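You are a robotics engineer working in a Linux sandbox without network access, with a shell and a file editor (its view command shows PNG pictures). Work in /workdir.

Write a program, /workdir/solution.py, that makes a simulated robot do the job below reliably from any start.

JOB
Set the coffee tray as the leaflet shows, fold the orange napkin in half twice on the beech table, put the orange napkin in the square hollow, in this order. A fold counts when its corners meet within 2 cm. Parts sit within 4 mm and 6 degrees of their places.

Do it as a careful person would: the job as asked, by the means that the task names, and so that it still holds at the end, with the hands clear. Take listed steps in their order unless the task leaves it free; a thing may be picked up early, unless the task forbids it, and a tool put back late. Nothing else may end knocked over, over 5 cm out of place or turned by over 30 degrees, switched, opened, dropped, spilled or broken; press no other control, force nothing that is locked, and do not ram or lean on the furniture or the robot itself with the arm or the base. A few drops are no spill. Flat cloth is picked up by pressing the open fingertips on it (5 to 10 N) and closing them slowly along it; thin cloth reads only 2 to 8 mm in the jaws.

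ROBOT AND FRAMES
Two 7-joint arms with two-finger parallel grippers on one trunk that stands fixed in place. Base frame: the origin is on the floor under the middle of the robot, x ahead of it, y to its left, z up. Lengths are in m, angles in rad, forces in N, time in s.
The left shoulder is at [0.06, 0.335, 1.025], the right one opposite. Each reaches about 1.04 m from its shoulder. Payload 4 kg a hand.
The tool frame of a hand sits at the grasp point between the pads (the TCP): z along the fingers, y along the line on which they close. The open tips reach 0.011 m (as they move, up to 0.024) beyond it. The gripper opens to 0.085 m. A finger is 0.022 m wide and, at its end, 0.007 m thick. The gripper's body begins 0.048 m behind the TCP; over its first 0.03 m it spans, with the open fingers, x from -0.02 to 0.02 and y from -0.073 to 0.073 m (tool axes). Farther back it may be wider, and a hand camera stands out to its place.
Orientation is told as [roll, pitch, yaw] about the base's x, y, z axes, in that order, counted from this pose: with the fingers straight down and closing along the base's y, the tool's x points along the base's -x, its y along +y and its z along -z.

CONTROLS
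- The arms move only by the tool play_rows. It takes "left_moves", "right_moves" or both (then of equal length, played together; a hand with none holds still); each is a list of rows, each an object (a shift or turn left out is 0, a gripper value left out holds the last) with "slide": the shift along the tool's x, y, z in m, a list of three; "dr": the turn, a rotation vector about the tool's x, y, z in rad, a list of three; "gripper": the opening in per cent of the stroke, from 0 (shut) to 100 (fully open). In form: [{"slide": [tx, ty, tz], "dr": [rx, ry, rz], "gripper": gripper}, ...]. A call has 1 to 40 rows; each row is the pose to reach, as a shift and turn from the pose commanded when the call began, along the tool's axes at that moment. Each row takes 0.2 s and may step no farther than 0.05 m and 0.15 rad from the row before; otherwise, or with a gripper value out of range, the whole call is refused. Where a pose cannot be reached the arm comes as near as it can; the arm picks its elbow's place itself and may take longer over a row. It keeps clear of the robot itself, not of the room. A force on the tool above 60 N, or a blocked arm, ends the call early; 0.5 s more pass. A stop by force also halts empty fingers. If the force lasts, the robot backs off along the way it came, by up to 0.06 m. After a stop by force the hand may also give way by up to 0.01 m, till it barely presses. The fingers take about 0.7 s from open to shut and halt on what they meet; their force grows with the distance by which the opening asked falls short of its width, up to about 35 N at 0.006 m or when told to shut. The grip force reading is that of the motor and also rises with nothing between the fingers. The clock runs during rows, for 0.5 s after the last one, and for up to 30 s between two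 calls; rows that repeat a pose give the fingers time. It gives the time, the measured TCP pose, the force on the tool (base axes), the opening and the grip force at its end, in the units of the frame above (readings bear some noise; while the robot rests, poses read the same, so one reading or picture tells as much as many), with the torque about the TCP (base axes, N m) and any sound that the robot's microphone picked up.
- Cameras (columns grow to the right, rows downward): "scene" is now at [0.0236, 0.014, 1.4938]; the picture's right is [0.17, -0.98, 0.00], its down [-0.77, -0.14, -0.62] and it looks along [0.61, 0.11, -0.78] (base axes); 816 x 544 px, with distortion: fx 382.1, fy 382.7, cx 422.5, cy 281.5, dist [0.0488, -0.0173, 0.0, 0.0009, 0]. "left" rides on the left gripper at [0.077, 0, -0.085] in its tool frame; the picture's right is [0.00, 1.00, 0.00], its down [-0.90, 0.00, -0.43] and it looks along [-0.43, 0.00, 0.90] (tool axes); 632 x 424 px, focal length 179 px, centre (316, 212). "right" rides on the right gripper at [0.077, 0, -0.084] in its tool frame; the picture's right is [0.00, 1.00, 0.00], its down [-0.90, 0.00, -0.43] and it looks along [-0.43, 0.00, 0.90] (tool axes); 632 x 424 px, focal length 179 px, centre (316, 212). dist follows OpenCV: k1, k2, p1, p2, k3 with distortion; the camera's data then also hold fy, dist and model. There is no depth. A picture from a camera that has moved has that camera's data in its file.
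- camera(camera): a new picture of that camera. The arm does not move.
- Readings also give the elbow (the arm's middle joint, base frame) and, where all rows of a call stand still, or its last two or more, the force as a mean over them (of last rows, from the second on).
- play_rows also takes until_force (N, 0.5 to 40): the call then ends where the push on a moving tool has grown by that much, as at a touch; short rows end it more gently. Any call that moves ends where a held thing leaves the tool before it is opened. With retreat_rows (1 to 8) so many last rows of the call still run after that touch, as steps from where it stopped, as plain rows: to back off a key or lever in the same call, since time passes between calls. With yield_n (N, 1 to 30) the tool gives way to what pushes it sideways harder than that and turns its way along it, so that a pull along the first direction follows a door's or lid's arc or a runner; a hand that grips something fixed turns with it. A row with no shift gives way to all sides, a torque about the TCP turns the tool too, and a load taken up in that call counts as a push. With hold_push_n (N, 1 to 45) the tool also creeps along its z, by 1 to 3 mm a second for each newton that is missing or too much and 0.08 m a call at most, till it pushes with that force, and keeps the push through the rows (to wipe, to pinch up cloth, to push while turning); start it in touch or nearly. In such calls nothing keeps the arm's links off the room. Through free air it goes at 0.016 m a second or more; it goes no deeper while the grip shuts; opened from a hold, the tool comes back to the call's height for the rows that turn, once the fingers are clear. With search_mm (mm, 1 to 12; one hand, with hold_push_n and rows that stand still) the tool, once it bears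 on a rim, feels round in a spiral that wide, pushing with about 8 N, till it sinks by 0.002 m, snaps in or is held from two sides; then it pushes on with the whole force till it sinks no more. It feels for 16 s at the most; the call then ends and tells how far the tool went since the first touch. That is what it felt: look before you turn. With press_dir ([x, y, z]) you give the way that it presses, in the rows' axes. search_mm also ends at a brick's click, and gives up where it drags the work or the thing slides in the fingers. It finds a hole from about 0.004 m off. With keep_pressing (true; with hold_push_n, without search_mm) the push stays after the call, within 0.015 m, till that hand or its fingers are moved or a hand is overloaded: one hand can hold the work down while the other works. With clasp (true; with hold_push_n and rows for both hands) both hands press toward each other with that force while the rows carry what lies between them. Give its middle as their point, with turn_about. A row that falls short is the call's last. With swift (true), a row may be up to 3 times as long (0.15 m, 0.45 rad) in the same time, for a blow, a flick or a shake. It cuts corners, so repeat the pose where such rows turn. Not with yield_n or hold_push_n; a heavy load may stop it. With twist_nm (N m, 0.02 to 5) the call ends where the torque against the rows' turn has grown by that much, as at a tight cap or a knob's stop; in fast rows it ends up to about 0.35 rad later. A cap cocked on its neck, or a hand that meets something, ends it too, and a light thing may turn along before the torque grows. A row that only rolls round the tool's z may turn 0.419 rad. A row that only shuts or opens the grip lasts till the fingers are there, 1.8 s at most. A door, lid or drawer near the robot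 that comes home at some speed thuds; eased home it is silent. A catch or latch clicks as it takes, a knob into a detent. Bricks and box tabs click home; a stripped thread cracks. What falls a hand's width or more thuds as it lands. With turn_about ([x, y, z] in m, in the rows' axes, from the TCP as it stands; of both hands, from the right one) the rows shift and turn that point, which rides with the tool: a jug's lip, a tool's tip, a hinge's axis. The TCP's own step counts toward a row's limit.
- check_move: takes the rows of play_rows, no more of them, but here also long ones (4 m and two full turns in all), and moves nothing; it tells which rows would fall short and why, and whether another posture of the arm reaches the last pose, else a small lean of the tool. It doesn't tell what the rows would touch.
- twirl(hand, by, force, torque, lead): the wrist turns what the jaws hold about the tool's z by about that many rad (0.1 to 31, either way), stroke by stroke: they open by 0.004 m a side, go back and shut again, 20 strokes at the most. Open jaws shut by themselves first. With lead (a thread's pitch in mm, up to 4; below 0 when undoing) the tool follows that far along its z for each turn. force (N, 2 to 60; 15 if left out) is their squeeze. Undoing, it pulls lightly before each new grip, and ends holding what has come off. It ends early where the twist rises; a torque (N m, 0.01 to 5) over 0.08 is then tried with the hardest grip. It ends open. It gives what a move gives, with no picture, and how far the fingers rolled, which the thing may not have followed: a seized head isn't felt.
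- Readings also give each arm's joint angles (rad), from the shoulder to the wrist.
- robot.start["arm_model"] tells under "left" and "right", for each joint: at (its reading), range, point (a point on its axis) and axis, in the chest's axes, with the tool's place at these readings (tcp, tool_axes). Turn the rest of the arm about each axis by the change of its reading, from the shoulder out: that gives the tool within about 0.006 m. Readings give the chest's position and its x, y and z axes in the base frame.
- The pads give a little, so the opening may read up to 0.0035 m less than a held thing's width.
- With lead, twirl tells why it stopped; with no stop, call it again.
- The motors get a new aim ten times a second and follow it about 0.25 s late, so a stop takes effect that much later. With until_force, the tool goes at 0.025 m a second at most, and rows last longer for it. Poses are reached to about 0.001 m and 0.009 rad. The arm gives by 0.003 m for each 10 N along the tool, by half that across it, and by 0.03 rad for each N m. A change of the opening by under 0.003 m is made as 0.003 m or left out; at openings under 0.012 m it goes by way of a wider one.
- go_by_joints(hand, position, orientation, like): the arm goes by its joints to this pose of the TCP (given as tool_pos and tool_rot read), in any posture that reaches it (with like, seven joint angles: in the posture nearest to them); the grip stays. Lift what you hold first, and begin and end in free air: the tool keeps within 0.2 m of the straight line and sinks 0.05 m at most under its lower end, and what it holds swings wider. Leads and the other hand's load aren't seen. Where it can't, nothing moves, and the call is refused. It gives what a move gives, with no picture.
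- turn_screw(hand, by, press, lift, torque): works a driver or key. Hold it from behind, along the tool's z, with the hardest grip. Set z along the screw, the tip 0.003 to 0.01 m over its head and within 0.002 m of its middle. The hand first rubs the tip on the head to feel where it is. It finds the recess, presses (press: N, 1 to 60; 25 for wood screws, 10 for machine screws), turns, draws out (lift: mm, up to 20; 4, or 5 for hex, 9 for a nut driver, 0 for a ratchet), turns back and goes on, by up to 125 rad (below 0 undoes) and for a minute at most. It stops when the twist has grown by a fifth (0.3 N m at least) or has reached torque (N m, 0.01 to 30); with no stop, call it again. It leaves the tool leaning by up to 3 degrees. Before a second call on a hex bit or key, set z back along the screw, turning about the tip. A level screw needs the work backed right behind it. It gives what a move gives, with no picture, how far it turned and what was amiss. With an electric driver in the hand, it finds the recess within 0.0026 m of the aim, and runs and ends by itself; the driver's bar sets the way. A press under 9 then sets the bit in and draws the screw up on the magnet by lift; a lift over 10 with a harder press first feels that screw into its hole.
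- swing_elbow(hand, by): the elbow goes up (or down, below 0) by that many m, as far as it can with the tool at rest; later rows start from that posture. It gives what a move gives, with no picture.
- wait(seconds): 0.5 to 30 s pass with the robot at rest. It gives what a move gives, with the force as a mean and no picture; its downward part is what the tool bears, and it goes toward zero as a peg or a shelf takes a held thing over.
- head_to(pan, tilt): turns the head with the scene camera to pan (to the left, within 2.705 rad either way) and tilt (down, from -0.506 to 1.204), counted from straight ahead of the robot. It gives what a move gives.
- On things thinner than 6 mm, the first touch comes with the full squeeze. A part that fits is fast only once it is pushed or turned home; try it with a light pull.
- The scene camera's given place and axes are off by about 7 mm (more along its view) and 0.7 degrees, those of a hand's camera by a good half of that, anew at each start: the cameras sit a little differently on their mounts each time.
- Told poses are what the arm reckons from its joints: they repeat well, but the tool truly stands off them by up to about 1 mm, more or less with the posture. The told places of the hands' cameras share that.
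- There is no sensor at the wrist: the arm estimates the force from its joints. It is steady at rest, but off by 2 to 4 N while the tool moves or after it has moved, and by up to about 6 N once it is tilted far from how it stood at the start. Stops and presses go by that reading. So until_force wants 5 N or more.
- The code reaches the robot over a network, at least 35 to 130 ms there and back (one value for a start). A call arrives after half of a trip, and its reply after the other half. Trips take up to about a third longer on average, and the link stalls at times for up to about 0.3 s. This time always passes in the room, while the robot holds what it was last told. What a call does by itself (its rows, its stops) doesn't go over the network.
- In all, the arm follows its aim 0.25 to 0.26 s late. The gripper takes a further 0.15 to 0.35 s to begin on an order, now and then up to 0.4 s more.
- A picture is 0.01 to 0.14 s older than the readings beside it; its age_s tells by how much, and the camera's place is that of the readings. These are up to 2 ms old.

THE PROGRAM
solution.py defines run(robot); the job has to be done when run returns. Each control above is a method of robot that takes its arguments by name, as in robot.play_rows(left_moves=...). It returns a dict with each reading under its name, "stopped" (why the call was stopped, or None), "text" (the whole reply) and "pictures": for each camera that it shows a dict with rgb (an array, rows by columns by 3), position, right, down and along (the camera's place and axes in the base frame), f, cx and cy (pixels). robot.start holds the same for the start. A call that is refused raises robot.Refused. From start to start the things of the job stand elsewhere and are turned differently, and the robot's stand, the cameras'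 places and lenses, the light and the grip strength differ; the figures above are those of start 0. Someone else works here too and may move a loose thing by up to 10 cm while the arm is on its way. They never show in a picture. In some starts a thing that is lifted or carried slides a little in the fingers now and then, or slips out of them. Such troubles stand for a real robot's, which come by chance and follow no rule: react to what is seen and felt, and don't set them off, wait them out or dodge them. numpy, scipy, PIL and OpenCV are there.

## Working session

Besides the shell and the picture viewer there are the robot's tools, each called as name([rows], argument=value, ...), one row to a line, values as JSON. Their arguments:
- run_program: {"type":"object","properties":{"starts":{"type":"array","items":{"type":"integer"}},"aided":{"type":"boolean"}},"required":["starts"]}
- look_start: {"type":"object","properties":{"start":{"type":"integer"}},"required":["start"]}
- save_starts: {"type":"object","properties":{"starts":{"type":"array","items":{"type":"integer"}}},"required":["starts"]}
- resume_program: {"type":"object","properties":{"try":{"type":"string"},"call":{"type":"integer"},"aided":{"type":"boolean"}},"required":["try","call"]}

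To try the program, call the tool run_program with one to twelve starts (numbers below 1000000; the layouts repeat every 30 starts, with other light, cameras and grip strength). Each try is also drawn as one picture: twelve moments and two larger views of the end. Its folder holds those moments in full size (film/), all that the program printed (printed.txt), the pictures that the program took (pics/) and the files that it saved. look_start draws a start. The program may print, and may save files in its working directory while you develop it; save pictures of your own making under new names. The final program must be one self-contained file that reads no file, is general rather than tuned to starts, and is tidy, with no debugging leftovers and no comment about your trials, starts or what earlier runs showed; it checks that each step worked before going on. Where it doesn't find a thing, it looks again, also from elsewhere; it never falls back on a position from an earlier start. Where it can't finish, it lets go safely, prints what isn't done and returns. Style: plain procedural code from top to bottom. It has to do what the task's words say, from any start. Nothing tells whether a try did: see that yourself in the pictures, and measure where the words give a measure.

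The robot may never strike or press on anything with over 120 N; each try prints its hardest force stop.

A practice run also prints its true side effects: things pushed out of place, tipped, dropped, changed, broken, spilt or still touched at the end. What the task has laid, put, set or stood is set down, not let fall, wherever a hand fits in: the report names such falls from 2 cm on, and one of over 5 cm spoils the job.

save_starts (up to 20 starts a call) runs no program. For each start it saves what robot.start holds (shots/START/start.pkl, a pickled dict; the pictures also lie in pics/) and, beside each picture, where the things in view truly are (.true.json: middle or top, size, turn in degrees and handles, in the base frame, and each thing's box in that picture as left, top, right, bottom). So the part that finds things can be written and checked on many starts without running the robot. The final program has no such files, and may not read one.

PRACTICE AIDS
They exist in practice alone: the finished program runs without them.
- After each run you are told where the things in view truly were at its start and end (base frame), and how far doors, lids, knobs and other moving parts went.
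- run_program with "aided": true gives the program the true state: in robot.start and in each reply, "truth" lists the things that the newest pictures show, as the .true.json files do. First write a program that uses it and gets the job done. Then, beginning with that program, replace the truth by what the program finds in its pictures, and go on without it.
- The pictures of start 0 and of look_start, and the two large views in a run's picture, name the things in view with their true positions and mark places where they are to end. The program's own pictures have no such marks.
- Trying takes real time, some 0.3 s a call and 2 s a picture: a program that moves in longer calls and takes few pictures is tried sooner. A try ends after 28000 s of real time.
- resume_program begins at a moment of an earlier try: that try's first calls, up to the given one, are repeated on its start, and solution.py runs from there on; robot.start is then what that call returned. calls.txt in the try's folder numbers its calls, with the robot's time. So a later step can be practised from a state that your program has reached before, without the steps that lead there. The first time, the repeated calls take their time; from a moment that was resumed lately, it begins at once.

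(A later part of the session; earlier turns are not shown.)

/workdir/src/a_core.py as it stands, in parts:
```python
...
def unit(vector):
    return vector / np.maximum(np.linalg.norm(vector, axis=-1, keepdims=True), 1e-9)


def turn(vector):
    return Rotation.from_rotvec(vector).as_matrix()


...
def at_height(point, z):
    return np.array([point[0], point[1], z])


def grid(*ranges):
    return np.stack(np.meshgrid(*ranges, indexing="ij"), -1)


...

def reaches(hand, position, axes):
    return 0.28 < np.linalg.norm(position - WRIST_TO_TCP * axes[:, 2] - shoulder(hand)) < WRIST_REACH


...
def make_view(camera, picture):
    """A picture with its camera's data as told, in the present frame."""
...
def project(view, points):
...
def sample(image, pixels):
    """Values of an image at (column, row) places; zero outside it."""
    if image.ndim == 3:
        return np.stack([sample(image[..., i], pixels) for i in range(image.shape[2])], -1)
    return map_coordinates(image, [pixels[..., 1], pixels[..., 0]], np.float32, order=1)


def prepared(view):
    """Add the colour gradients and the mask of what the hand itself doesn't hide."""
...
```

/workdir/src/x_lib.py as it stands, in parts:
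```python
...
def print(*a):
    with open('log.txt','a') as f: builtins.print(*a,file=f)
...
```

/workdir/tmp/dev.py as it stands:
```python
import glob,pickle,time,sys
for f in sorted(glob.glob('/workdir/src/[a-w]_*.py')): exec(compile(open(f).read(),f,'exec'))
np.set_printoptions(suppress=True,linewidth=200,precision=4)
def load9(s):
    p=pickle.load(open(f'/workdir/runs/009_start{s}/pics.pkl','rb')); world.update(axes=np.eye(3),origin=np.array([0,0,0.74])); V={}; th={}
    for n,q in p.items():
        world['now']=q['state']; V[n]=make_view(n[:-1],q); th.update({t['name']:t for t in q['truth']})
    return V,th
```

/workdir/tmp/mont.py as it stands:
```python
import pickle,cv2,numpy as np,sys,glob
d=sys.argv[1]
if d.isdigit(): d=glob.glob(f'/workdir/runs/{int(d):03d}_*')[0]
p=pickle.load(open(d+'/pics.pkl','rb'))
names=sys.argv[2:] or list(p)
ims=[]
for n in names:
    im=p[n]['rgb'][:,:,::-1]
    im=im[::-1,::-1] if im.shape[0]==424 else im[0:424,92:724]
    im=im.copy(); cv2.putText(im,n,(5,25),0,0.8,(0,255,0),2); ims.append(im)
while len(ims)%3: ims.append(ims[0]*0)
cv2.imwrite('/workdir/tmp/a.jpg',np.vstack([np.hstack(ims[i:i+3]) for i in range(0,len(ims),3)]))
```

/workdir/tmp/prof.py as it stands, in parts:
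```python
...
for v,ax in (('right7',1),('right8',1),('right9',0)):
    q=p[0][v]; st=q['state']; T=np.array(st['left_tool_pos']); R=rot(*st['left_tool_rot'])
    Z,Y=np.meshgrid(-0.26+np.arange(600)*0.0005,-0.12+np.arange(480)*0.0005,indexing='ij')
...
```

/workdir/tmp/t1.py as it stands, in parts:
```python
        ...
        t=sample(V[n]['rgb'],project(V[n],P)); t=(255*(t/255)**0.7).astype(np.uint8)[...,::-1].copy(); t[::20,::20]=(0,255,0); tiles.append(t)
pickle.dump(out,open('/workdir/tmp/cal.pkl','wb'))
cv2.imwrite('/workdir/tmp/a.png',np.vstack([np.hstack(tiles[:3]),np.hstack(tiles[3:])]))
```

View /workdir/start0/pics/000_scene.png

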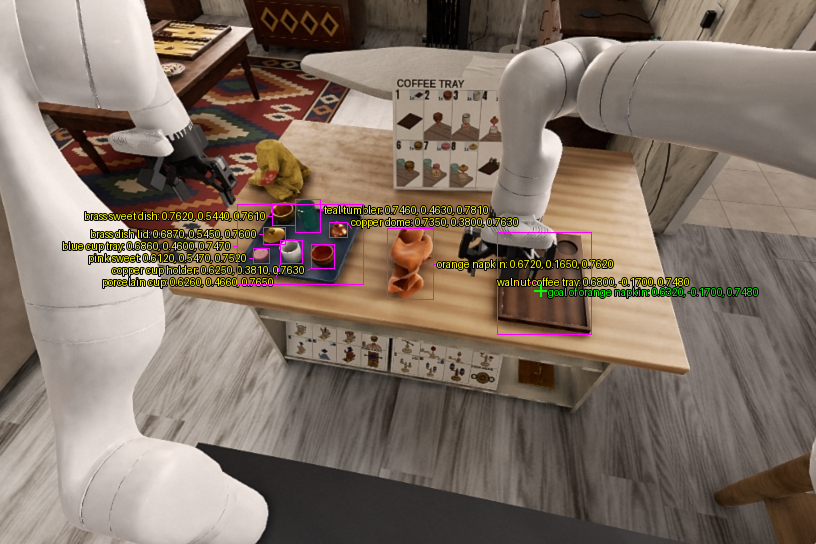

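```bash
cd /workdir && cat src/x3.py src/x4.py src/x5.py; cat shots/0/pics/*scene*.true.json | head -150; python3 tmp/mont.py runs/009_start0 left0 left2 left4 left6 right2 right6 left7 scene0 scene1
```

```text
def corner_pinch(h,k):
    for inset,across in ((0.022,True),(0.02,False),(0.035,True)):
        t=cam('t%d'%len(PICS),'scene'); c=np.array(t['own_corners'])[k,:2]
        d=np.array(t['centre'][:2])-c; d/=np.linalg.norm(d)
        xy=c+d*inset
        if pinch(h,xy,orient(h,xy,[-d[1],d[0]] if across else d),op=55): return True
    raise Exception('no pinch')
def run(robot):
    init(robot); park()
    t=cam('s0','scene'); c=np.array(t['centre'][:2])-[0.04,0]
    R=orient('left',c,[0,1]); assert pinch('left',c,R,op=35)
    RL,RR=tool(-0.7,0.9),tool(0.7,0.9)
    path(left=[(tp([*c,0.9],R),R,0),(tp([0.7,0.08,1.17],RL),RL,0)])
    robot.wait(seconds=1)
    C=truth(); k=C[:,2].argmin(); d=1.17-C[k,2]; print('hang',d)
    e=np.array([-0.8,0.6,0]); p0=np.array([0.7,0.08,0.74+d]); RL3,RR3=tool(-0.7,0.4),tool(0.7,0.4)
    path(step=0.03,left=[(tp(p0,RL),RL,0),(tp(p0+(e-[0,0,1])*(d-0.06),RL3),RL3,0),(tp(p0+e*(d+0.03)-[0,0,d-0.05],RL3),RL3,0)])
    corner_pinch('right',k)
    w=(d-0.025)/2
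    pl,Rl=pose('left');pr,Rr=pose('right')
    path(left=[(pl+[0,0,0.15],Rl,0),(tp([0.76,0.13+w,1.07],RL),RL,0)],right=[(pr+[0,0,0.15],Rr,0),(tp([0.76,0.13-w,1.07],RR),RR,0)]);joints()
    robot.wait(seconds=1)
    C=truth(); k2=C[:,2].argmin(); d=1.07-C[k2,2]; print('hang',d,k,k2); PICS['h1']=PICS[list(PICS)[-1]]
    L=lambda s,Ra,Rb:[(tp([0.76,0.13+s*w,0.74+d],Ra),Ra,0),(tp([0.76-d+0.05,0.13+s*w,0.79],Rb),Rb,0),(tp([0.76-d-0.03,0.13+s*w,0.765],Rb),Rb,0)]
    path(step=0.03,left=L(1,RL,RL3),right=L(-1,RR,RR3)); joints()
    play(dict(left=[dict(gripper=50)])); path(left=[(pose('left')[0]+[0,0.05,0.12],RL3,50)])
    cam('h2','scene')
    corner_pinch('left',k2)
    w=0.133
    pl,Rl=pose('left');pr,Rr=pose('right')
    path(left=[(pl+[0,0,0.15],Rl,0),(tp([0.85,0.13+w,1.07],RL),RL,0)],right=[(pr+[0,0,0.15],Rr,0),(tp([0.85,0.13-w,1.07],RR),RR,0)]);joints()
    robot.wait(seconds=1);cam('h3','scene'); d=0.29
    L=lambda s,Ra,Rb:[(tp([0.85,0.13+s*w,0.74+d],Ra),Ra,0),(tp([0.85-d+0.05,0.13+s*w,0.79],Rb),Rb,0),(tp([0.85-d-0.04,0.13+s*w,0.755],Rb),Rb,0)]
    path(step=0.03,left=L(1,RL,RL3),right=L(-1,RR,RR3)); joints()
    cam('h4','scene')
    play(dict(left=[dict(gripper=50)],right=[dict(gripper=50)]))
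    path(left=[(pose('left')[0]+[0,0,0.08],RL3,50),([0.55,0.5,1.0],tool(-0.3,0.4),50)],right=[(pose('right')[0]+[0,0,0.08],RR3,50),([0.55,-0.3,1.0],tool(0.3,0.4),50)])
    cam('h5','scene')
def opn(hs,op=45): play({h:[dict(gripper=g) for g in (op/2,op)] for h in hs})
def run(robot):
    init(robot)
    C=truth()[:,:2]; A,B,Cc,D=C
    ev=unit(Cc-D); eu=np.array([ev[1],-ev[0]]); hd=np.arctan2(eu[1],eu[0])
    # drag by far corners
    pl=Cc-0.016*eu-0.022*ev; pr=D-0.016*(eu-ev)
    RL=tool(hd-np.pi/2,0.1); RR=tool(hd+np.pi/4,0.45)
    pinch2(dict(left=(pl,RL),right=(pr,RR)))
    path(step=0.015,left=[(tipto([0.785,0.115+0.124,0.745],RL),RL,0)],right=[(tipto([0.785,0.115-0.128,0.745],RR),RR,0)])
    opn(['left','right']); away()
    C=truth()[:,:2]; A,B,Cc,D=C; PICS['s0']=PICS[list(PICS)[-1]]
    ev=unit(Cc-D+B-A); eu=np.array([ev[1],-ev[0]]); hd=np.arctan2(eu[1],eu[0])
    iu,iv=0.014,0.03
    pl=B+iu*eu-iv*ev; pr=A+iu*eu+iv*ev
    RL=tool(hd-np.pi/2,0.3); RR=tool(hd+np.pi/2,0.3)
    pinch2(dict(left=(pl,RL),right=(pr,RR)))
    cam('l0','left');cam('r0','right')
    def arc(p,R,pts): return [(tipto([*(p+eu*a),0.742+b],R),R,0) for a,b in pts]
    pts=[(-0.02,0.03),(-0.05,0.09),(-0.02,0.13),(0.03,0.135)]
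    path(step=0.02,left=arc(pl,RL,pts),right=arc(pr,RR,pts)); cam('l1','left');cam('r1','right');cam('s1','scene')
    pts=[(0.07,0.11),(0.11,0.07)]
    path(step=0.02,left=arc(pl,RL,pts),right=arc(pr,RR,pts)); cam('l2','left');cam('r2','right');C=np.array(cam('s2','scene')['own_corners'])[:,:2]
    A,B,Cc,D=C; pl=Cc-iu*eu-iv*ev; pr=D-iu*eu+iv*ev; pts=[(-0.01,0.025),(0,0.005)]
    path(step=0.02,left=arc(pl,RL,pts),right=arc(pr,RR,pts)); cam('l3','left');cam('r3','right');cam('s3','scene')
    opn(['left','right']);cam('l4','left');cam('r4','right')
    away(); C=np.array(cam('s4','scene')['own_corners'])[:,:2]; A,B,Cc,D=C
    ev=unit(Cc-D+B-A); eu=np.array([ev[1],-ev[0]]); hd=np.arctan2(eu[1],eu[0])
    p=(B+Cc)/2-0.06*eu-0.018*ev; R=tool(hd,0.1)
    pinch2(dict(left=(p,R)),op=60); cam('l5','left')
    q=(A+D)/2-0.06*eu+0.018*ev
    path(step=0.02,left=[(tipto([*(p+(q-p)*a),0.742+b],R),R,0) for a,b in [(0.1,0.05),(0.3,0.105),(0.5,0.12),(0.7,0.1),(0.9,0.05),(1,0.008)]]); cam('l6','left');cam('s6','scene')
    opn(['left'],50);cam('l7','left'); away(); cam('s7','scene')
def view(target,heading,tilt,dist,off=0.35):
    R=tool(heading,tilt)
    a=0.445-off
    d=R@np.array([-np.sin(a),0,np.cos(a)])
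    return np.array(target)-d*dist-R@np.array([0.077,0,-0.085]),R,100
def run(robot):
    init(robot)
    th={t['name']:t for t in robot.start['truth']}
    a=np.radians(th['beech table']['yaw']+90); u=np.array([np.cos(a),np.sin(a),0]); v=np.array([-u[1],u[0],0])
    o=np.array(th['beech table']['top'])
    blue=o-0.2*u+0.33*v; wal=o-0.17*u-0.3*v
    for c in ('left','right','scene'): PICS[c+'0']=robot.start['pictures'][c]; PICS[c+'0']['truth']=robot.start['truth']; PICS[c+'0']['state']={k:v for k,v in S['r'].items() if k not in('pictures','truth')}
    for i,(hl,tl,hr,tr,d) in enumerate([(2.6,-0.3,2.6,-0.3,0.3),(1.5,0.0,1.5,0.35,0.28),(0.3,0.15,0.3,0.15,0.28),(-0.9,0.55,-0.3,0.6,0.26)]):
        path(left=[view(blue,a+hl,tl,d)],right=[view(wal,a+hr,tr,d)]);joints()
        cam(f'left{i+1}','left');cam(f'right{i+1}','right')
    cam('scene1','scene')
    P=lambda n:np.array(th[n]['centre'])
    path(left=[view(P('copper cup holder'),a-0.3,0.5,0.19,0.0)],right=[view(wal+0.075*u,a+0.9,0.3,0.19,0.1)]);cam('left5','left');cam('right5','right')
    path(left=[view(P('brass dish lid'),a+0.3,0.3,0.21,0.1)],right=[view(wal+0.075*u,a+0.3,0.4,0.17,0.5)]);cam('left6','left');cam('right6','right')
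    if abs(a)<0.1 and S['r']['clock']>0:
        R=rot(0,-0.9,0)
        path(left=[([0.5,blue[1],0.95],rot(0,0,-1.6),100),([0.5,blue[1]-0.04,0.95],R,100),([0.53,blue[1]-0.04,0.815],R,100)]);joints();cam('left7','left')
        path(left=[([0.53,blue[1]+0.13,0.815],R,100)]);cam('left8','left')
        path(left=[([0.53,blue[1]+0.13,0.95],R,100),([0.6,o[1]+0.1,0.95],tool(1.57,0),100)],right=[([0.6,o[1]-0.25,1.0],tool(0.9,0.9),100),([0.6,o[1]-0.12,1.05],tool(1.57,1.57),100)]);joints();cam('right7','right')
        path(left=[([0.6,o[1]+0.1,0.95],tool(1.57,0),0)]*8);cam('right8','right')
        path(left=[([0.6,o[1]+0.1,0.95],tool(0,0),0)]);cam('right9','right')
{"time_s": 0.0, "things": [{"name": "copper cup holder", "centre": [0.625, 0.381, 0.763], "size": [0.057, 0.057, 0.038], "yaw": -91.0, "tilt": 0, "foot_top_z": [0.744, 0.782], "box": [311, 244, 334, 268]}, {"name": "porcelain cup", "centre": [0.626, 0.466, 0.765], "size": [0.047, 0.047, 0.042], "yaw": -91.0, "tilt": 0, "foot_top_z": [0.744, 0.786], "box": [280, 240, 302, 263]}, {"name": "copper dome", "centre": [0.735, 0.38, 0.763], "size": [0.05, 0.05, 0.039], "yaw": -91.0, "tilt": 0, "foot_top_z": [0.744, 0.783], "box": [329, 222, 347, 237]}, {"name": "teal tumbler", "centre": [0.746, 0.463, 0.781], "size": [0.05, 0.05, 0.075], "yaw": -91.0, "tilt": 0, "foot_top_z": [0.744, 0.819], "box": [295, 199, 320, 232]}, {"name": "brass sweet dish", "centre": [0.762, 0.544, 0.761], "size": [0.059, 0.059, 0.034], "yaw": -91.0, "tilt": 0, "foot_top_z": [0.744, 0.778], "box": [272, 203, 295, 225]}, {"name": "pink sweet", "centre": [0.612, 0.547, 0.752], "size": [0.038, 0.038, 0.016], "yaw": -91.0, "tilt": 0, "foot_top_z": [0.744, 0.76], "box": [253, 248, 269, 263]}, {"name": "brass dish lid", "centre": [0.687, 0.545, 0.76], "size":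 [0.058, 0.058, 0.032], "yaw": -91.0, "tilt": 0, "foot_top_z": [0.744, 0.776], "box": [263, 227, 285, 244]}, {"name": "orange napkin", "centre": [0.672, 0.165, 0.762], "corners": [[0.557, 0.148, 0.741], [0.746, 0.127, 0.764], [0.771, 0.199, 0.741], [0.549, 0.194, 0.77]], "top_z": 0.797, "own_corners": [[0.668, 0.162, 0.74], [0.771, 0.199, 0.741], [0.711, 0.127, 0.783], [0.548, 0.16, 0.741]], "lies_open": 0.22, "box": [387, 228, 433, 299]}, {"name": "beech table", "top": [0.88, 0.13, 0.74], "size": [1.19, 0.79], "yaw": -90.0}, {"name": "square hollow", "top": [0.632, -0.17, 0.748], "size": [0.188, 0.188], "yaw": -90.0}, {"name": "blue cup tray", "centre": [0.686, 0.46, 0.747], "size": [0.26, 0.25, 0.014], "yaw": -91.0, "tilt": 0, "foot_top_z": [0.74, 0.754], "box": [237, 204, 363, 284]}, {"name": "walnut coffee tray", "centre": [0.68, -0.17, 0.748], "size": [0.204, 0.3, 0.016], "yaw": -90.0, "tilt": 0, "foot_top_z": [0.74, 0.756], "box": [497, 232, 591, 334]}]}
```

View /workdir/tmp/a.jpg

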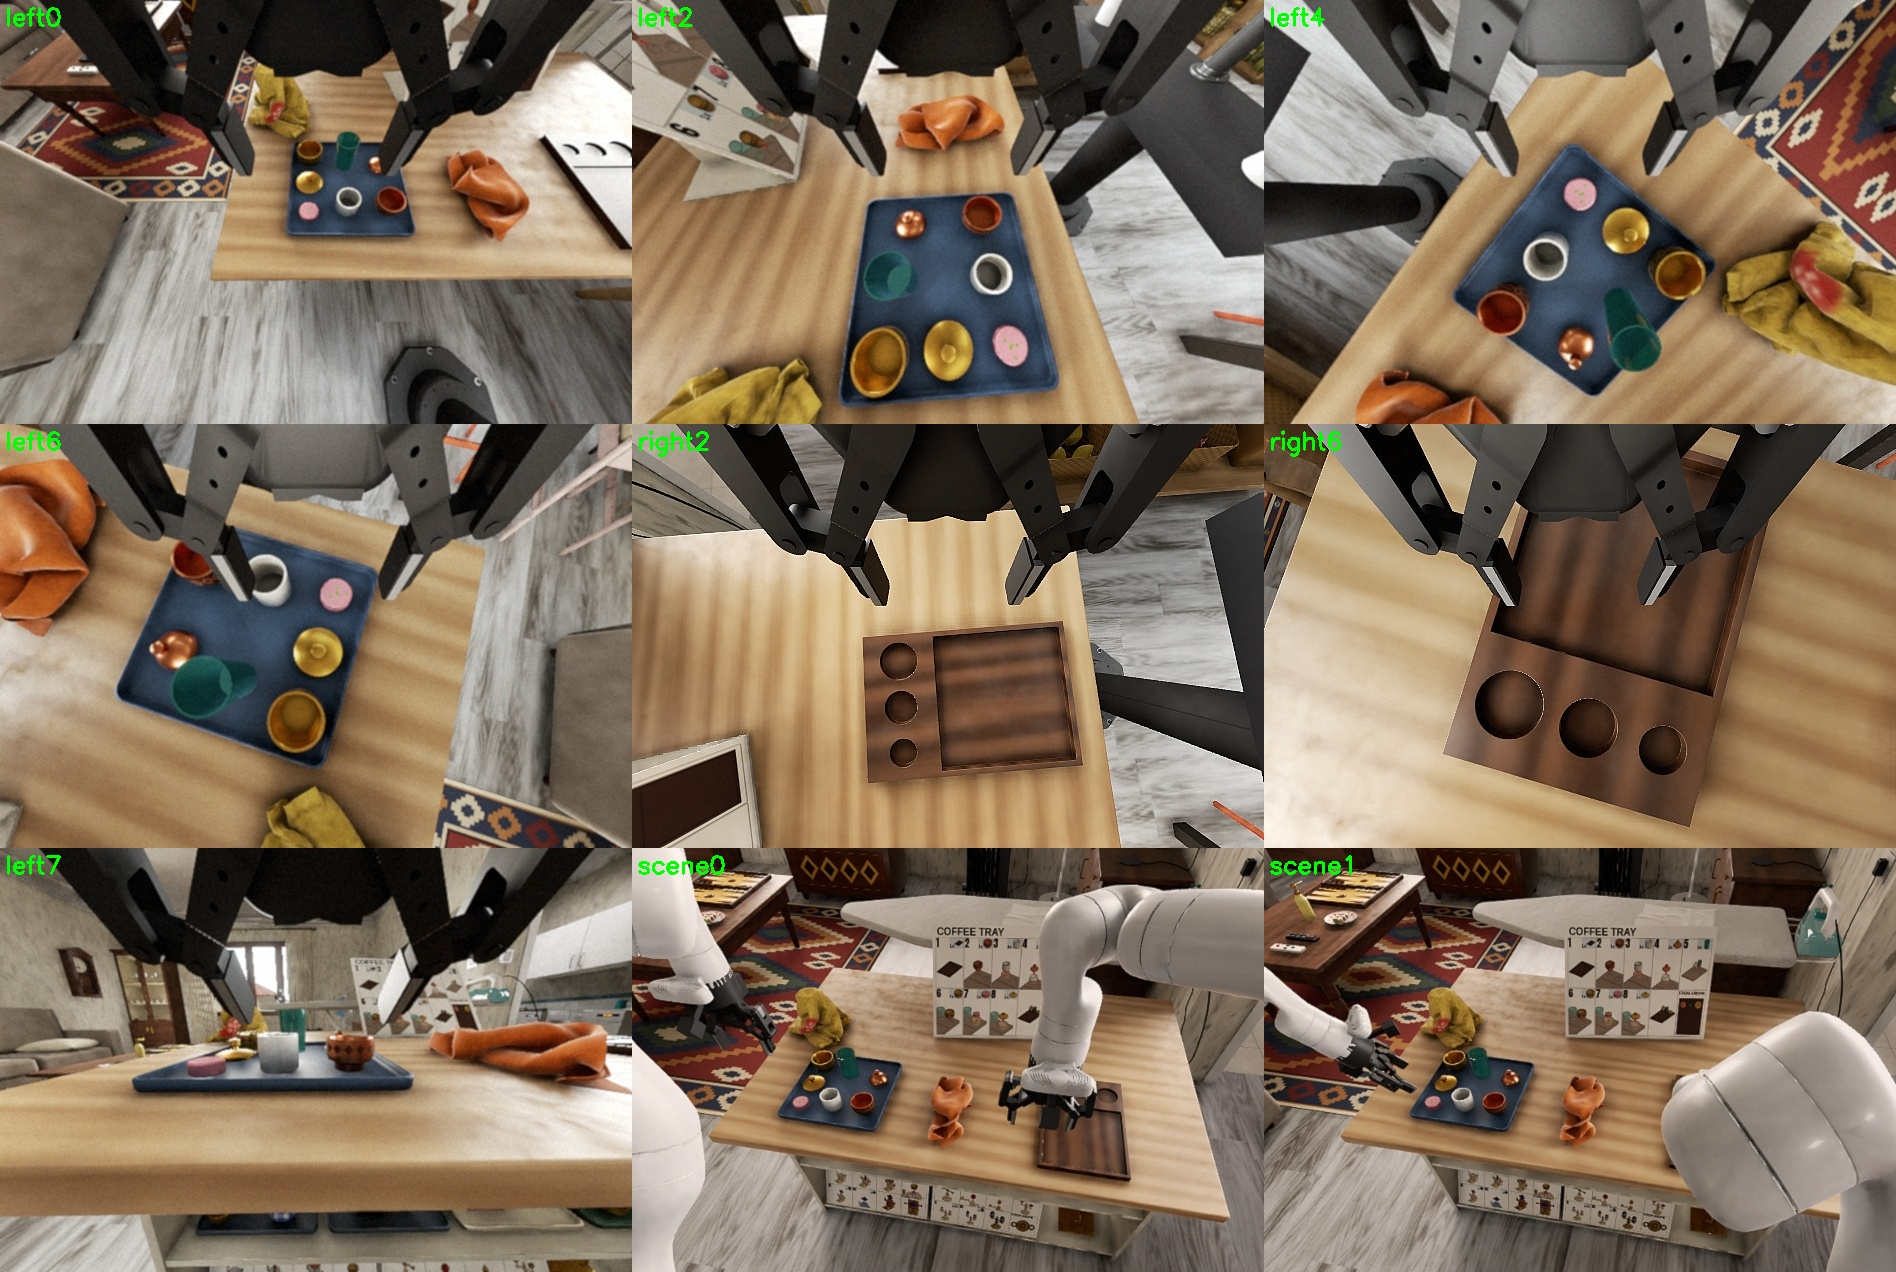

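```bash
cd /workdir && cat >> tmp/dev.py <<'EOF'
import json
def load_shot(s):
    st=pickle.load(open(f'/workdir/shots/{s}/start.pkl','rb')); world.update(axes=np.eye(3),origin=np.array([0,0,0.74]),now=st); th={}
    for f in glob.glob(f'/workdir/shots/{s}/pics/*.true.json'): th.update({t['name']:t for t in json.load(open(f))['things']})
    return {c:make_view(c,p) for c,p in st['pictures'].items()},th
EOF
cat > tmp/t2.py <<'EOF'
exec(open('/workdir/tmp/dev.py').read())
def feat(c):
    l=np.log(c+8.); return np.stack([l[...,0]-l[...,1],l[...,1]-l[...,2],c.max(-1)/255],-1)
R={}
for s in range(30):
    V,th=load_shot(s)
    for c,v in V.items():
        v=prepared(v)
        for n,key,sz in (('beech table','top',None),('walnut coffee tray','centre',None),('blue cup tray','centre',None)):
            t=th[n]; a,b=t['size'][:2]; P=grid(np.linspace(-.45,.45,30)*a,np.linspace(-.45,.45,30)*b,[0.005]).reshape(-1,3)@turn(np.radians(t['yaw'])*UP).T+at_height(t[key],0)
            px=project(v,P); ok=sample(v['free'],px)>.99
            if ok.mean()>.4: R.setdefault((n,c),[]).append(np.median(feat(sample(v['rgb'],px[ok])),0))
        if c!='scene':
            R.setdefault(('grip',c),[]).append(feat(v['rgb'][cv2.erode(1-v['free'],np.ones((25,25),np.uint8))>0].astype(float)).__array__().reshape(-1,3).T.tolist() and np.median(feat(v['rgb'][cv2.erode(1-v['free'],np.ones((25,25),np.uint8))>0].astype(float)),0))
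for k in sorted(R): print(k,len(R[k]),np.percentile(R[k],[0,10,50,90,100],axis=0).T.round(2).tolist())
EOF
python3 tmp/t2.py
```

```text
Traceback (most recent call last):
  File "/workdir/tmp/t2.py", line 10, in <module>
    t=th[n]; a,b=t['size'][:2]; P=grid(np.linspace(-.45,.45,30)*a,np.linspace(-.45,.45,30)*b,[0.005]).reshape(-1,3)@turn(np.radians(t['yaw'])*UP).T+at_height(t[key],0)
      ~~^^^
KeyError: 'walnut coffee tray'
```

```bash
cd /workdir && sed -i "s/            t=th\[n\]; a,b/            if n not in th: print(s,'no',n); continue\n            t=th[n]; a,b/" tmp/t2.py && python3 tmp/t2.py
```

```text
1 no walnut coffee tray
1 no walnut coffee tray
1 no walnut coffee tray
5 no blue cup tray
5 no blue cup tray
5 no blue cup tray
7 no walnut coffee tray
7 no walnut coffee tray
7 no walnut coffee tray
10 no walnut coffee tray
10 no walnut coffee tray
10 no walnut coffee tray
11 no walnut coffee tray
11 no walnut coffee tray
11 no walnut coffee tray
12 no walnut coffee tray
12 no walnut coffee tray
12 no walnut coffee tray
15 no walnut coffee tray
15 no walnut coffee tray
15 no walnut coffee tray
17 no walnut coffee tray
17 no walnut coffee tray
17 no walnut coffee tray
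20 no blue cup tray
20 no blue cup tray
20 no blue cup tray
21 no walnut coffee tray
21 no walnut coffee tray
21 no walnut coffee tray
25 no blue cup tray
25 no blue cup tray
25 no blue cup tray
27 no walnut coffee tray
27 no walnut coffee tray
27 no walnut coffee tray
28 no walnut coffee tray
28 no walnut coffee tray
28 no walnut coffee tray
29 no walnut coffee tray
29 no walnut coffee tray
29 no walnut coffee tray
('beech table', 'left') 27 [[0.06, 0.09, 0.12, 0.18, 0.23], [0.11, 0.15, 0.19, 0.25, 0.33], [0.6, 0.64, 0.72, 0.81, 0.83]]
('beech table', 'right') 20 [[0.09, 0.12, 0.18, 0.24, 0.26], [0.19, 0.22, 0.31, 0.36, 0.38], [0.54, 0.63, 0.72, 0.84, 0.87]]
('beech table', 'scene') 30 [[0.06, 0.09, 0.15, 0.19, 0.24], [0.1, 0.15, 0.22, 0.27, 0.31], [0.51, 0.57, 0.65, 0.73, 0.78]]
('blue cup tray', 'left') 27 [[-0.27, -0.24, -0.18, -0.12, -0.06], [-0.26, -0.23, -0.17, -0.11, -0.04], [0.27, 0.29, 0.35, 0.43, 0.47]]
('blue cup tray', 'right') 27 [[-0.29, -0.2, -0.14, -0.04, 0.03], [-0.2, -0.18, -0.09, -0.02, -0.01], [0.3, 0.33, 0.39, 0.49, 0.56]]
('blue cup tray', 'scene') 27 [[-0.29, -0.22, -0.13, -0.06, -0.03], [-0.25, -0.2, -0.11, -0.05, -0.01], [0.23, 0.25, 0.33, 0.39, 0.43]]
('grip', 'left') 30 [[0.0, 0.02, 0.07, 0.13, 0.19], [0.0, 0.04, 0.09, 0.17, 0.2], [0.08, 0.08, 0.1, 0.15, 0.16]]
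('grip', 'right') 30 [[0.0, 0.0, 0.08, 0.13, 0.18], [0.02, 0.04, 0.09, 0.15, 0.21], [0.07, 0.09, 0.11, 0.15, 0.22]]
('walnut coffee tray', 'left') 16 [[-0.01, 0.0, 0.03, 0.08, 0.15], [-0.03, 0.0, 0.01, 0.06, 0.07], [0.51, 0.73, 0.84, 0.92, 0.96]]
('walnut coffee tray', 'right') 18 [[0.19, 0.23, 0.29, 0.36, 0.37], [0.14, 0.14, 0.21, 0.31, 0.31], [0.34, 0.37, 0.47, 0.6, 0.72]]
('walnut coffee tray', 'scene') 19 [[0.07, 0.1, 0.26, 0.32, 0.34], [0.04, 0.09, 0.17, 0.24, 0.28], [0.27, 0.31, 0.44, 0.54, 0.66]]
```

```bash
cd /workdir && cat > tmp/t3.py <<'EOF'
exec(open('/workdir/tmp/dev.py').read())
tiles=[]
for s in (1,3,5,7,11,12,20,25,27,29):
    V,th=load_shot(s); row=[]
    P=grid(np.arange(1.5,-0.3,-0.01),np.arange(1.1,-1.3,-0.01),[0])[:,:,0]
    for c in ('scene','left','right'):
        v=prepared(V[c]); px=project(v,P); t=sample(v['rgb'],px)*sample(v['free'],px)[...,None]; row.append(t[...,::-1].astype(np.uint8))
    t=np.hstack(row).copy(); cv2.putText(t,str(s),(3,20),0,0.7,(0,255,0),2); tiles.append(t)
cv2.imwrite('/workdir/tmp/a.png',np.hstack([np.vstack(tiles[:5]),np.vstack(tiles[5:])]))
for s in range(30):
    V,th=load_shot(s); n=world['now']; print(s,n['left_tool_pos'],n['right_tool_pos'],n['left_tool_rot'],n['right_tool_rot'],n['head pan, tilt'],th['beech table']['top'])
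EOF
python3 tmp/t3.py
```

```text
0 [0.5321, 0.5318, 1.0058] [0.4581, -0.0395, 0.9915] [0.0, 0.0, 0.0] [0.0, 0.0, 0.0] [0.175, 0.897] [0.88, 0.13, 0.74]
1 [0.4877, 0.4111, 1.0742] [0.3763, -0.0158, 1.0671] [0.0, 0.0, 0.0] [0.0, -0.002, 0.002] [0.152, 0.867] [0.88, 0.13, 0.74]
2 [0.557, 0.4305, 0.9815] [0.4473, -0.1064, 1.06] [0.002, 0.002, 0.0] [0.0, 0.0, 0.0] [0.168, 0.874] [0.88, 0.13, 0.74]
3 [0.454, -0.07, 1.0787] [0.4972, -0.5646, 1.0006] [0.002, 0.0, 0.0] [0.0, 0.0, 0.0] [-0.908, 0.719] [0.573, -0.672, 0.74]
4 [0.4483, 0.4238, 1.0539] [0.5316, -0.1119, 1.0021] [0.0, 0.0, 0.0] [0.0, 0.0, 0.0] [0.182, 0.908] [0.88, 0.13, 0.74]
5 [0.3026, 0.7392, 0.9903] [0.4592, -0.0259, 0.9852] [0.002, 0.0, 0.0] [0.0, 0.0, 0.0] [0.147, 0.885] [0.88, 0.13, 0.74]
6 [0.5453, 0.4393, 0.9776] [0.536, -0.0886, 1.0145] [0.0, 0.002, 0.0] [0.0, -0.002, 0.0] [0.162, 0.895] [0.88, 0.13, 0.74]
7 [0.4837, 0.3988, 1.0814] [0.3735, -0.0432, 1.0811] [-0.002, 0.0, -0.002] [0.0, 0.0, 0.002] [0.162, 0.873] [0.88, 0.13, 0.74]
8 [0.4726, 0.3909, 1.0635] [0.4577, -0.0445, 1.0027] [-0.002, -0.003, 0.0] [0.0, 0.0, 0.0] [0.26, 0.918] [0.88, 0.18, 0.74]
9 [0.4383, 0.4483, 1.0495] [0.5377, -0.0792, 1.0144] [0.0, 0.0, -0.002] [0.0, 0.0, 0.0] [0.138, 0.876] [0.88, 0.13, 0.74]
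10 [0.4758, 0.5836, 1.0337] [0.3759, -0.0078, 1.0714] [0.0, -0.005, 0.0] [0.0, 0.0, 0.0] [0.164, 0.918] [0.88, 0.23, 0.74]
11 [0.436, 0.5259, 1.0869] [0.3764, 0.0143, 1.053] [0.0, 0.0, 0.0] [0.002, 0.0, -0.007] [0.211, 0.869] [0.88, 0.18, 0.74]
12 [0.4613, 0.4244, 1.0343] [0.376, 0.0011, 1.0655] [0.0, 0.0, 0.0] [0.0, 0.0, 0.0] [0.19, 0.871] [0.88, 0.13, 0.74]
13 [0.4925, 0.3036, 1.0544] [0.5251, -0.1391, 1.0] [-0.002, 0.0, 0.002] [0.003, 0.0, 0.002] [0.129, 0.881] [0.88, 0.08, 0.74]
14 [0.4586, 0.4407, 1.0226] [0.4561, -0.0567, 1.0154] [0.0, -0.002, 0.0] [0.0, 0.0, 0.002] [0.134, 0.894] [0.88, 0.13, 0.74]
15 [0.4638, 0.4221, 1.0766] [0.376, -0.0069, 1.0618] [0.0, 0.0, 0.0] [0.0, 0.0, 0.0] [0.147, 0.88] [0.88, 0.13, 0.74]
16 [0.4807, 0.533, 1.0774] [0.4547, -0.0653, 1.0525] [0.0, 0.0, 0.0] [0.002, 0.002, -0.002] [0.126, 0.862] [0.88, 0.13, 0.74]
17 [0.4822, 0.4008, 1.0333] [0.3738, -0.0413, 1.0614] [0.0, -0.002, -0.002] [0.0, 0.0, 0.0] [0.187, 0.88] [0.88, 0.13, 0.74]
18 [0.5636, 0.4211, 0.9789] [0.4557, -0.0604, 1.0192] [0.0, 0.0, -0.001] [0.0, 0.0, 0.0] [0.119, 0.86] [0.88, 0.13, 0.74]
19 [0.541, 0.4205, 1.0262] [0.445, -0.1151, 1.0459] [0.0, 0.0, 0.0] [0.0, -0.002, 0.0] [0.127, 0.902] [0.88, 0.08, 0.74]
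20 [0.316, 0.7266, 0.9838] [0.4545, -0.0708, 1.0683] [0.003, 0.002, 0.0] [0.0, 0.0, 0.002] [0.119, 0.911] [0.88, 0.08, 0.74]
21 [0.5723, 0.4314, 0.9949] [0.3749, -0.0295, 1.0681] [0.0, 0.0, 0.002] [0.0, 0.0, 0.0] [0.14, 0.871] [0.88, 0.13, 0.74]
22 [0.456, 0.2956, 1.0775] [0.4529, -0.0807, 1.0383] [0.0, 0.0, 0.0] [0.002, 0.0, 0.0] [0.089, 0.848] [0.88, 0.08, 0.74]
23 [0.4974, 0.4645, 1.0014] [0.4567, -0.0538, 0.9796] [0.0, 0.0, 0.002] [0.002, 0.0, 0.002] [0.204, 0.92] [0.88, 0.13, 0.74]
24 [0.4939, 0.4715, 1.0117] [0.4508, -0.0891, 1.0809] [0.0, 0.002, 0.0] [0.0, 0.0, 0.0] [0.141, 0.859] [0.88, 0.13, 0.74]
25 [0.3042, 0.7347, 1.0297] [0.4524, -0.0825, 1.0763] [-0.002, 0.0, -0.002] [0.0, 0.0, 0.0] [0.218, 0.833] [0.88, 0.13, 0.74]
26 [0.4972, 0.5655, 1.0508] [0.3755, 0.0183, 0.999] [0.002, -0.002, 0.002] [0.0, 0.0, 0.0] [0.232, 0.887] [0.88, 0.23, 0.74]
27 [0.5086, 0.3667, 1.0451] [0.3749, -0.0309, 1.0854] [0.0, 0.0, 0.0] [0.0, 0.0, 0.0] [0.141, 0.881] [0.88, 0.13, 0.74]
28 [0.5183, 0.4683, 1.033] [0.3761, -0.0107, 1.0387] [0.0, 0.0, 0.0] [0.002, 0.0, 0.0] [0.141, 0.888] [0.88, 0.13, 0.74]
29 [0.4942, 0.4519, 0.9905] [0.3751, -0.0297, 1.0581] [-0.002, 0.002, 0.0] [0.0, 0.0, 0.0] [0.12, 0.874] [0.88, 0.13, 0.74]
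```

View /workdir/tmp/a.png

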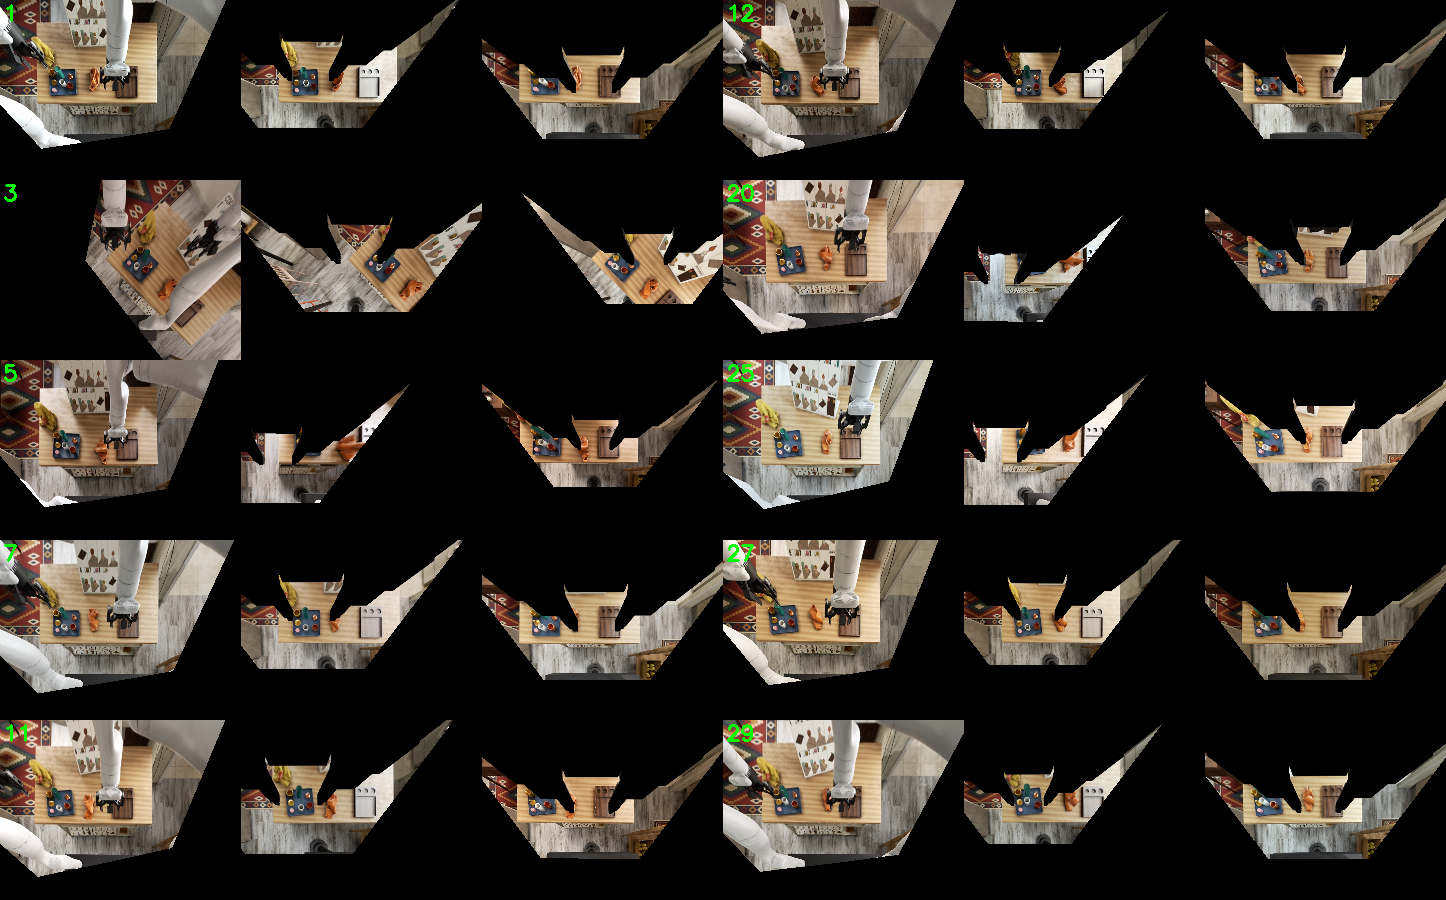

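```bash
cd /workdir && python3 -c "import matplotlib; print(matplotlib.__version__)"; cat > tmp/t4.py <<'EOF'
exec(open('/workdir/tmp/dev.py').read())
D=pickle.load(open('/workdir/tmp/cal.pkl','rb'))
def feat(c):
    l=np.log(c+8.); return np.stack([l[...,0]-l[...,1],l[...,1]-l[...,2],l.max(-1)],-1)
R={}
for s,(V,th) in D.items():
    for h in HANDS:
        vs=[prepared(V[f'{h}{i}']) for i in range(1,7)]
        t=th['beech table']; P=grid(np.linspace(-.48,.48,80)*1.19,np.linspace(-.48,.1,40)*0.79,[0.]).reshape(-1,3)@turn(np.radians(t['yaw'])*UP).T+at_height(t['top'],0)
        cs=[]
        for v in vs:
            px=project(v,P); ok=(sample(v['free'],px)>.99)&(unit(v['position']-P)[:,2]>0.7); f=feat(sample(v['rgb'],px[ok])); f=f[f[:,2]>np.percentile(f[:,2],90)-0.3]; cs.append(np.median(f,0))
        ref=np.median(cs,0); print(s,h,ref,np.ptp(cs,axis=0))
        for v in vs:
            for n,t in th.items():
                if 'foot_top_z' in t and t['size'][0]<0.07:
                    g=grid(np.linspace(-1,1,15),np.linspace(-1,1,15),[0]).reshape(-1,3); g=g[np.linalg.norm(g,axis=1)<=1]*t['size'][0]*0.42
                    z=t['foot_top_z'][1] if not('dome' in n or 'lid' in n) else t['foot_top_z'][0]+0.008
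                    Q=g+at_height(t['centre'],z-0.74)
                elif 'napkin' in n: Q=grid(np.linspace(-.05,.05,15),np.linspace(-.02,.02,15),[0]).reshape(-1,3)@turn(np.radians(th['beech table']['yaw']+90)*UP).T+at_height(t['centre'],0.025)
                elif 'tray' in n: a,b=t['size'][:2]; Q=grid(np.linspace(-.45,.45,30)*a,np.linspace(-.45,.45,30)*b,[0.01]).reshape(-1,3)@turn(np.radians(t['yaw'])*UP).T+at_height(t['centre'],0)
                elif 'beech' in n: Q=P
                else: continue
                px=project(v,Q); ok=(sample(v['free'],px)>.99)&(unit(v['position']-Q)[:,2]>0.6)
                R.setdefault(n,[]).append(feat(sample(cv2.GaussianBlur(v['rgb'],(0,0),0.8),px[ok]))-ref)
tiles=[]
for n in R:
    f=np.vstack(R[n]); print(n,len(f),np.percentile(f,[5,25,50,75,95],axis=0).T.round(2).tolist())
    col=[]
    for a,b,rng in ((0,1,[[-1.8,1.6],[-1,1.6]]),(0,2,[[-1.8,1.6],[-2,.6]])):
        H=np.histogram2d(f[:,a],f[:,b],(170,130),rng)[0].T[::-1]; im=cv2.cvtColor((255*(H/H.max())**0.35).astype(np.uint8),8).copy(); im[:,90]=(0,120,0); im[80 if b==1 else 30]=(0,120,0); im[:,0]=90; im[::5,15::25]=(0,0,200); im[5::25,::5]=(0,0,200); col.append(im)
    im=cv2.resize(np.vstack(col),None,fx=1.7,fy=1.7); cv2.putText(im,n,(3,15),0,0.5,(0,255,255),1); tiles.append(im)
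while len(tiles)%6: tiles.append(tiles[0]*0)
cv2.imwrite('/workdir/tmp/a.png',np.vstack([np.hstack(tiles[i:i+6]) for i in range(0,len(tiles),6)]))
EOF
python3 tmp/t4.py
```

```text
0 left [0.2041 0.3318 5.233 ] [0.0106 0.0137 0.123 ]
0 right [0.1702 0.3229 5.3069] [0.0666 0.0867 0.1448]
3 left [0.2321 0.3397 5.1995] [0.0268 0.0175 0.112 ]
3 right [0.2408 0.3644 5.2947] [0.006  0.0053 0.1508]
9 left [0.1409 0.2449 5.2645] [0.0191 0.0295 0.1791]
9 right [0.1106 0.2338 5.2075] [0.0257 0.0577 0.0863]
13 left [0.2296 0.3364 5.3425] [0.0242 0.0442 0.0874]
13 right [0.1952 0.3195 5.3316] [0.0502 0.0988 0.2373]
17 left [0.2035 0.3447 5.2872] [0.0369 0.0233 0.1209]
17 right [0.2179 0.374  5.3528] [0.0166 0.0632 0.0783]
26 left [0.2157 0.3604 5.3067] [0.019  0.0175 0.0857]
26 right [0.1342 0.3212 5.2632] [0.0416 0.0918 0.1365]
copper cup holder 5133 [[0.45, 0.58, 0.89, 1.19, 1.43], [0.06, 0.25, 0.36, 0.46, 0.59], [-1.01, -0.81, -0.65, -0.46, -0.2]]
porcelain cup 4715 [[-0.19, -0.17, -0.15, -0.14, -0.11], [-0.28, -0.24, -0.21, -0.18, -0.13], [-1.53, -1.13, -0.85, -0.45, 0.04]]
copper dome 5364 [[-0.11, 0.13, 0.31, 0.41, 0.54], [-0.19, 0.02, 0.17, 0.24, 0.35], [-0.47, -0.19, -0.03, 0.13, 0.28]]
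teal tumbler 5343 [[-1.39, -1.33, -1.23, -1.03, -0.76], [-0.4, -0.3, -0.26, -0.21, -0.11], [-1.17, -0.95, -0.86, -0.72, -0.49]]
brass sweet dish 5005 [[0.13, 0.22, 0.39, 0.51, 0.64], [0.62, 0.83, 1.06, 1.23, 1.39], [-0.89, -0.68, -0.52, -0.34, -0.12]]
pink sweet 4898 [[-0.05, 0.04, 0.06, 0.09, 0.12], [-0.38, -0.37, -0.35, -0.32, -0.15], [0.03, 0.13, 0.16, 0.19, 0.24]]
brass dish lid 5343 [[-0.06, 0.02, 0.08, 0.12, 0.19], [0.4, 0.56, 0.64, 0.7, 0.88], [-0.39, -0.19, -0.06, 0.05, 0.2]]
orange napkin 4082 [[0.17, 0.31, 0.39, 0.47, 0.72], [-0.03, 0.17, 0.36, 0.46, 0.61], [-1.01, -0.2, -0.03, 0.06, 0.17]]
beech table 78605 [[-0.43, -0.05, 0.01, 0.09, 0.29], [-0.54, -0.11, -0.02, 0.03, 0.35], [-1.08, -0.57, -0.1, 0.02, 0.13]]
blue cup tray 31372 [[-1.03, -0.43, -0.41, -0.1, 0.51], [-0.57, -0.55, -0.52, -0.23, 0.69], [-1.29, -0.91, -0.69, -0.48, 0.07]]
walnut coffee tray 29123 [[0.03, 0.13, 0.17, 0.2, 0.26], [-0.18, -0.08, -0.04, 0.0, 0.06], [-1.46, -0.87, -0.67, -0.52, -0.36]]
candle cup 3039 [[0.16, 0.2, 0.24, 0.41, 0.55], [-0.05, 0.0, 0.05, 0.36, 0.59], [-1.51, -0.8, -0.58, -0.13, 0.07]]
green shade tray 11907 [[-0.08, -0.05, -0.02, 0.13, 0.23], [-0.2, -0.12, -0.06, -0.01, 0.05], [-1.2, -0.43, 0.01, 0.08, 0.17]]Traceback (most recent call last):
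  File "<string>", line 1, in <module>
    import matplotlib; print(matplotlib.__version__)
    ^^^^^^^^^^^^^^^^^
ModuleNotFoundError: No module named 'matplotlib'
```

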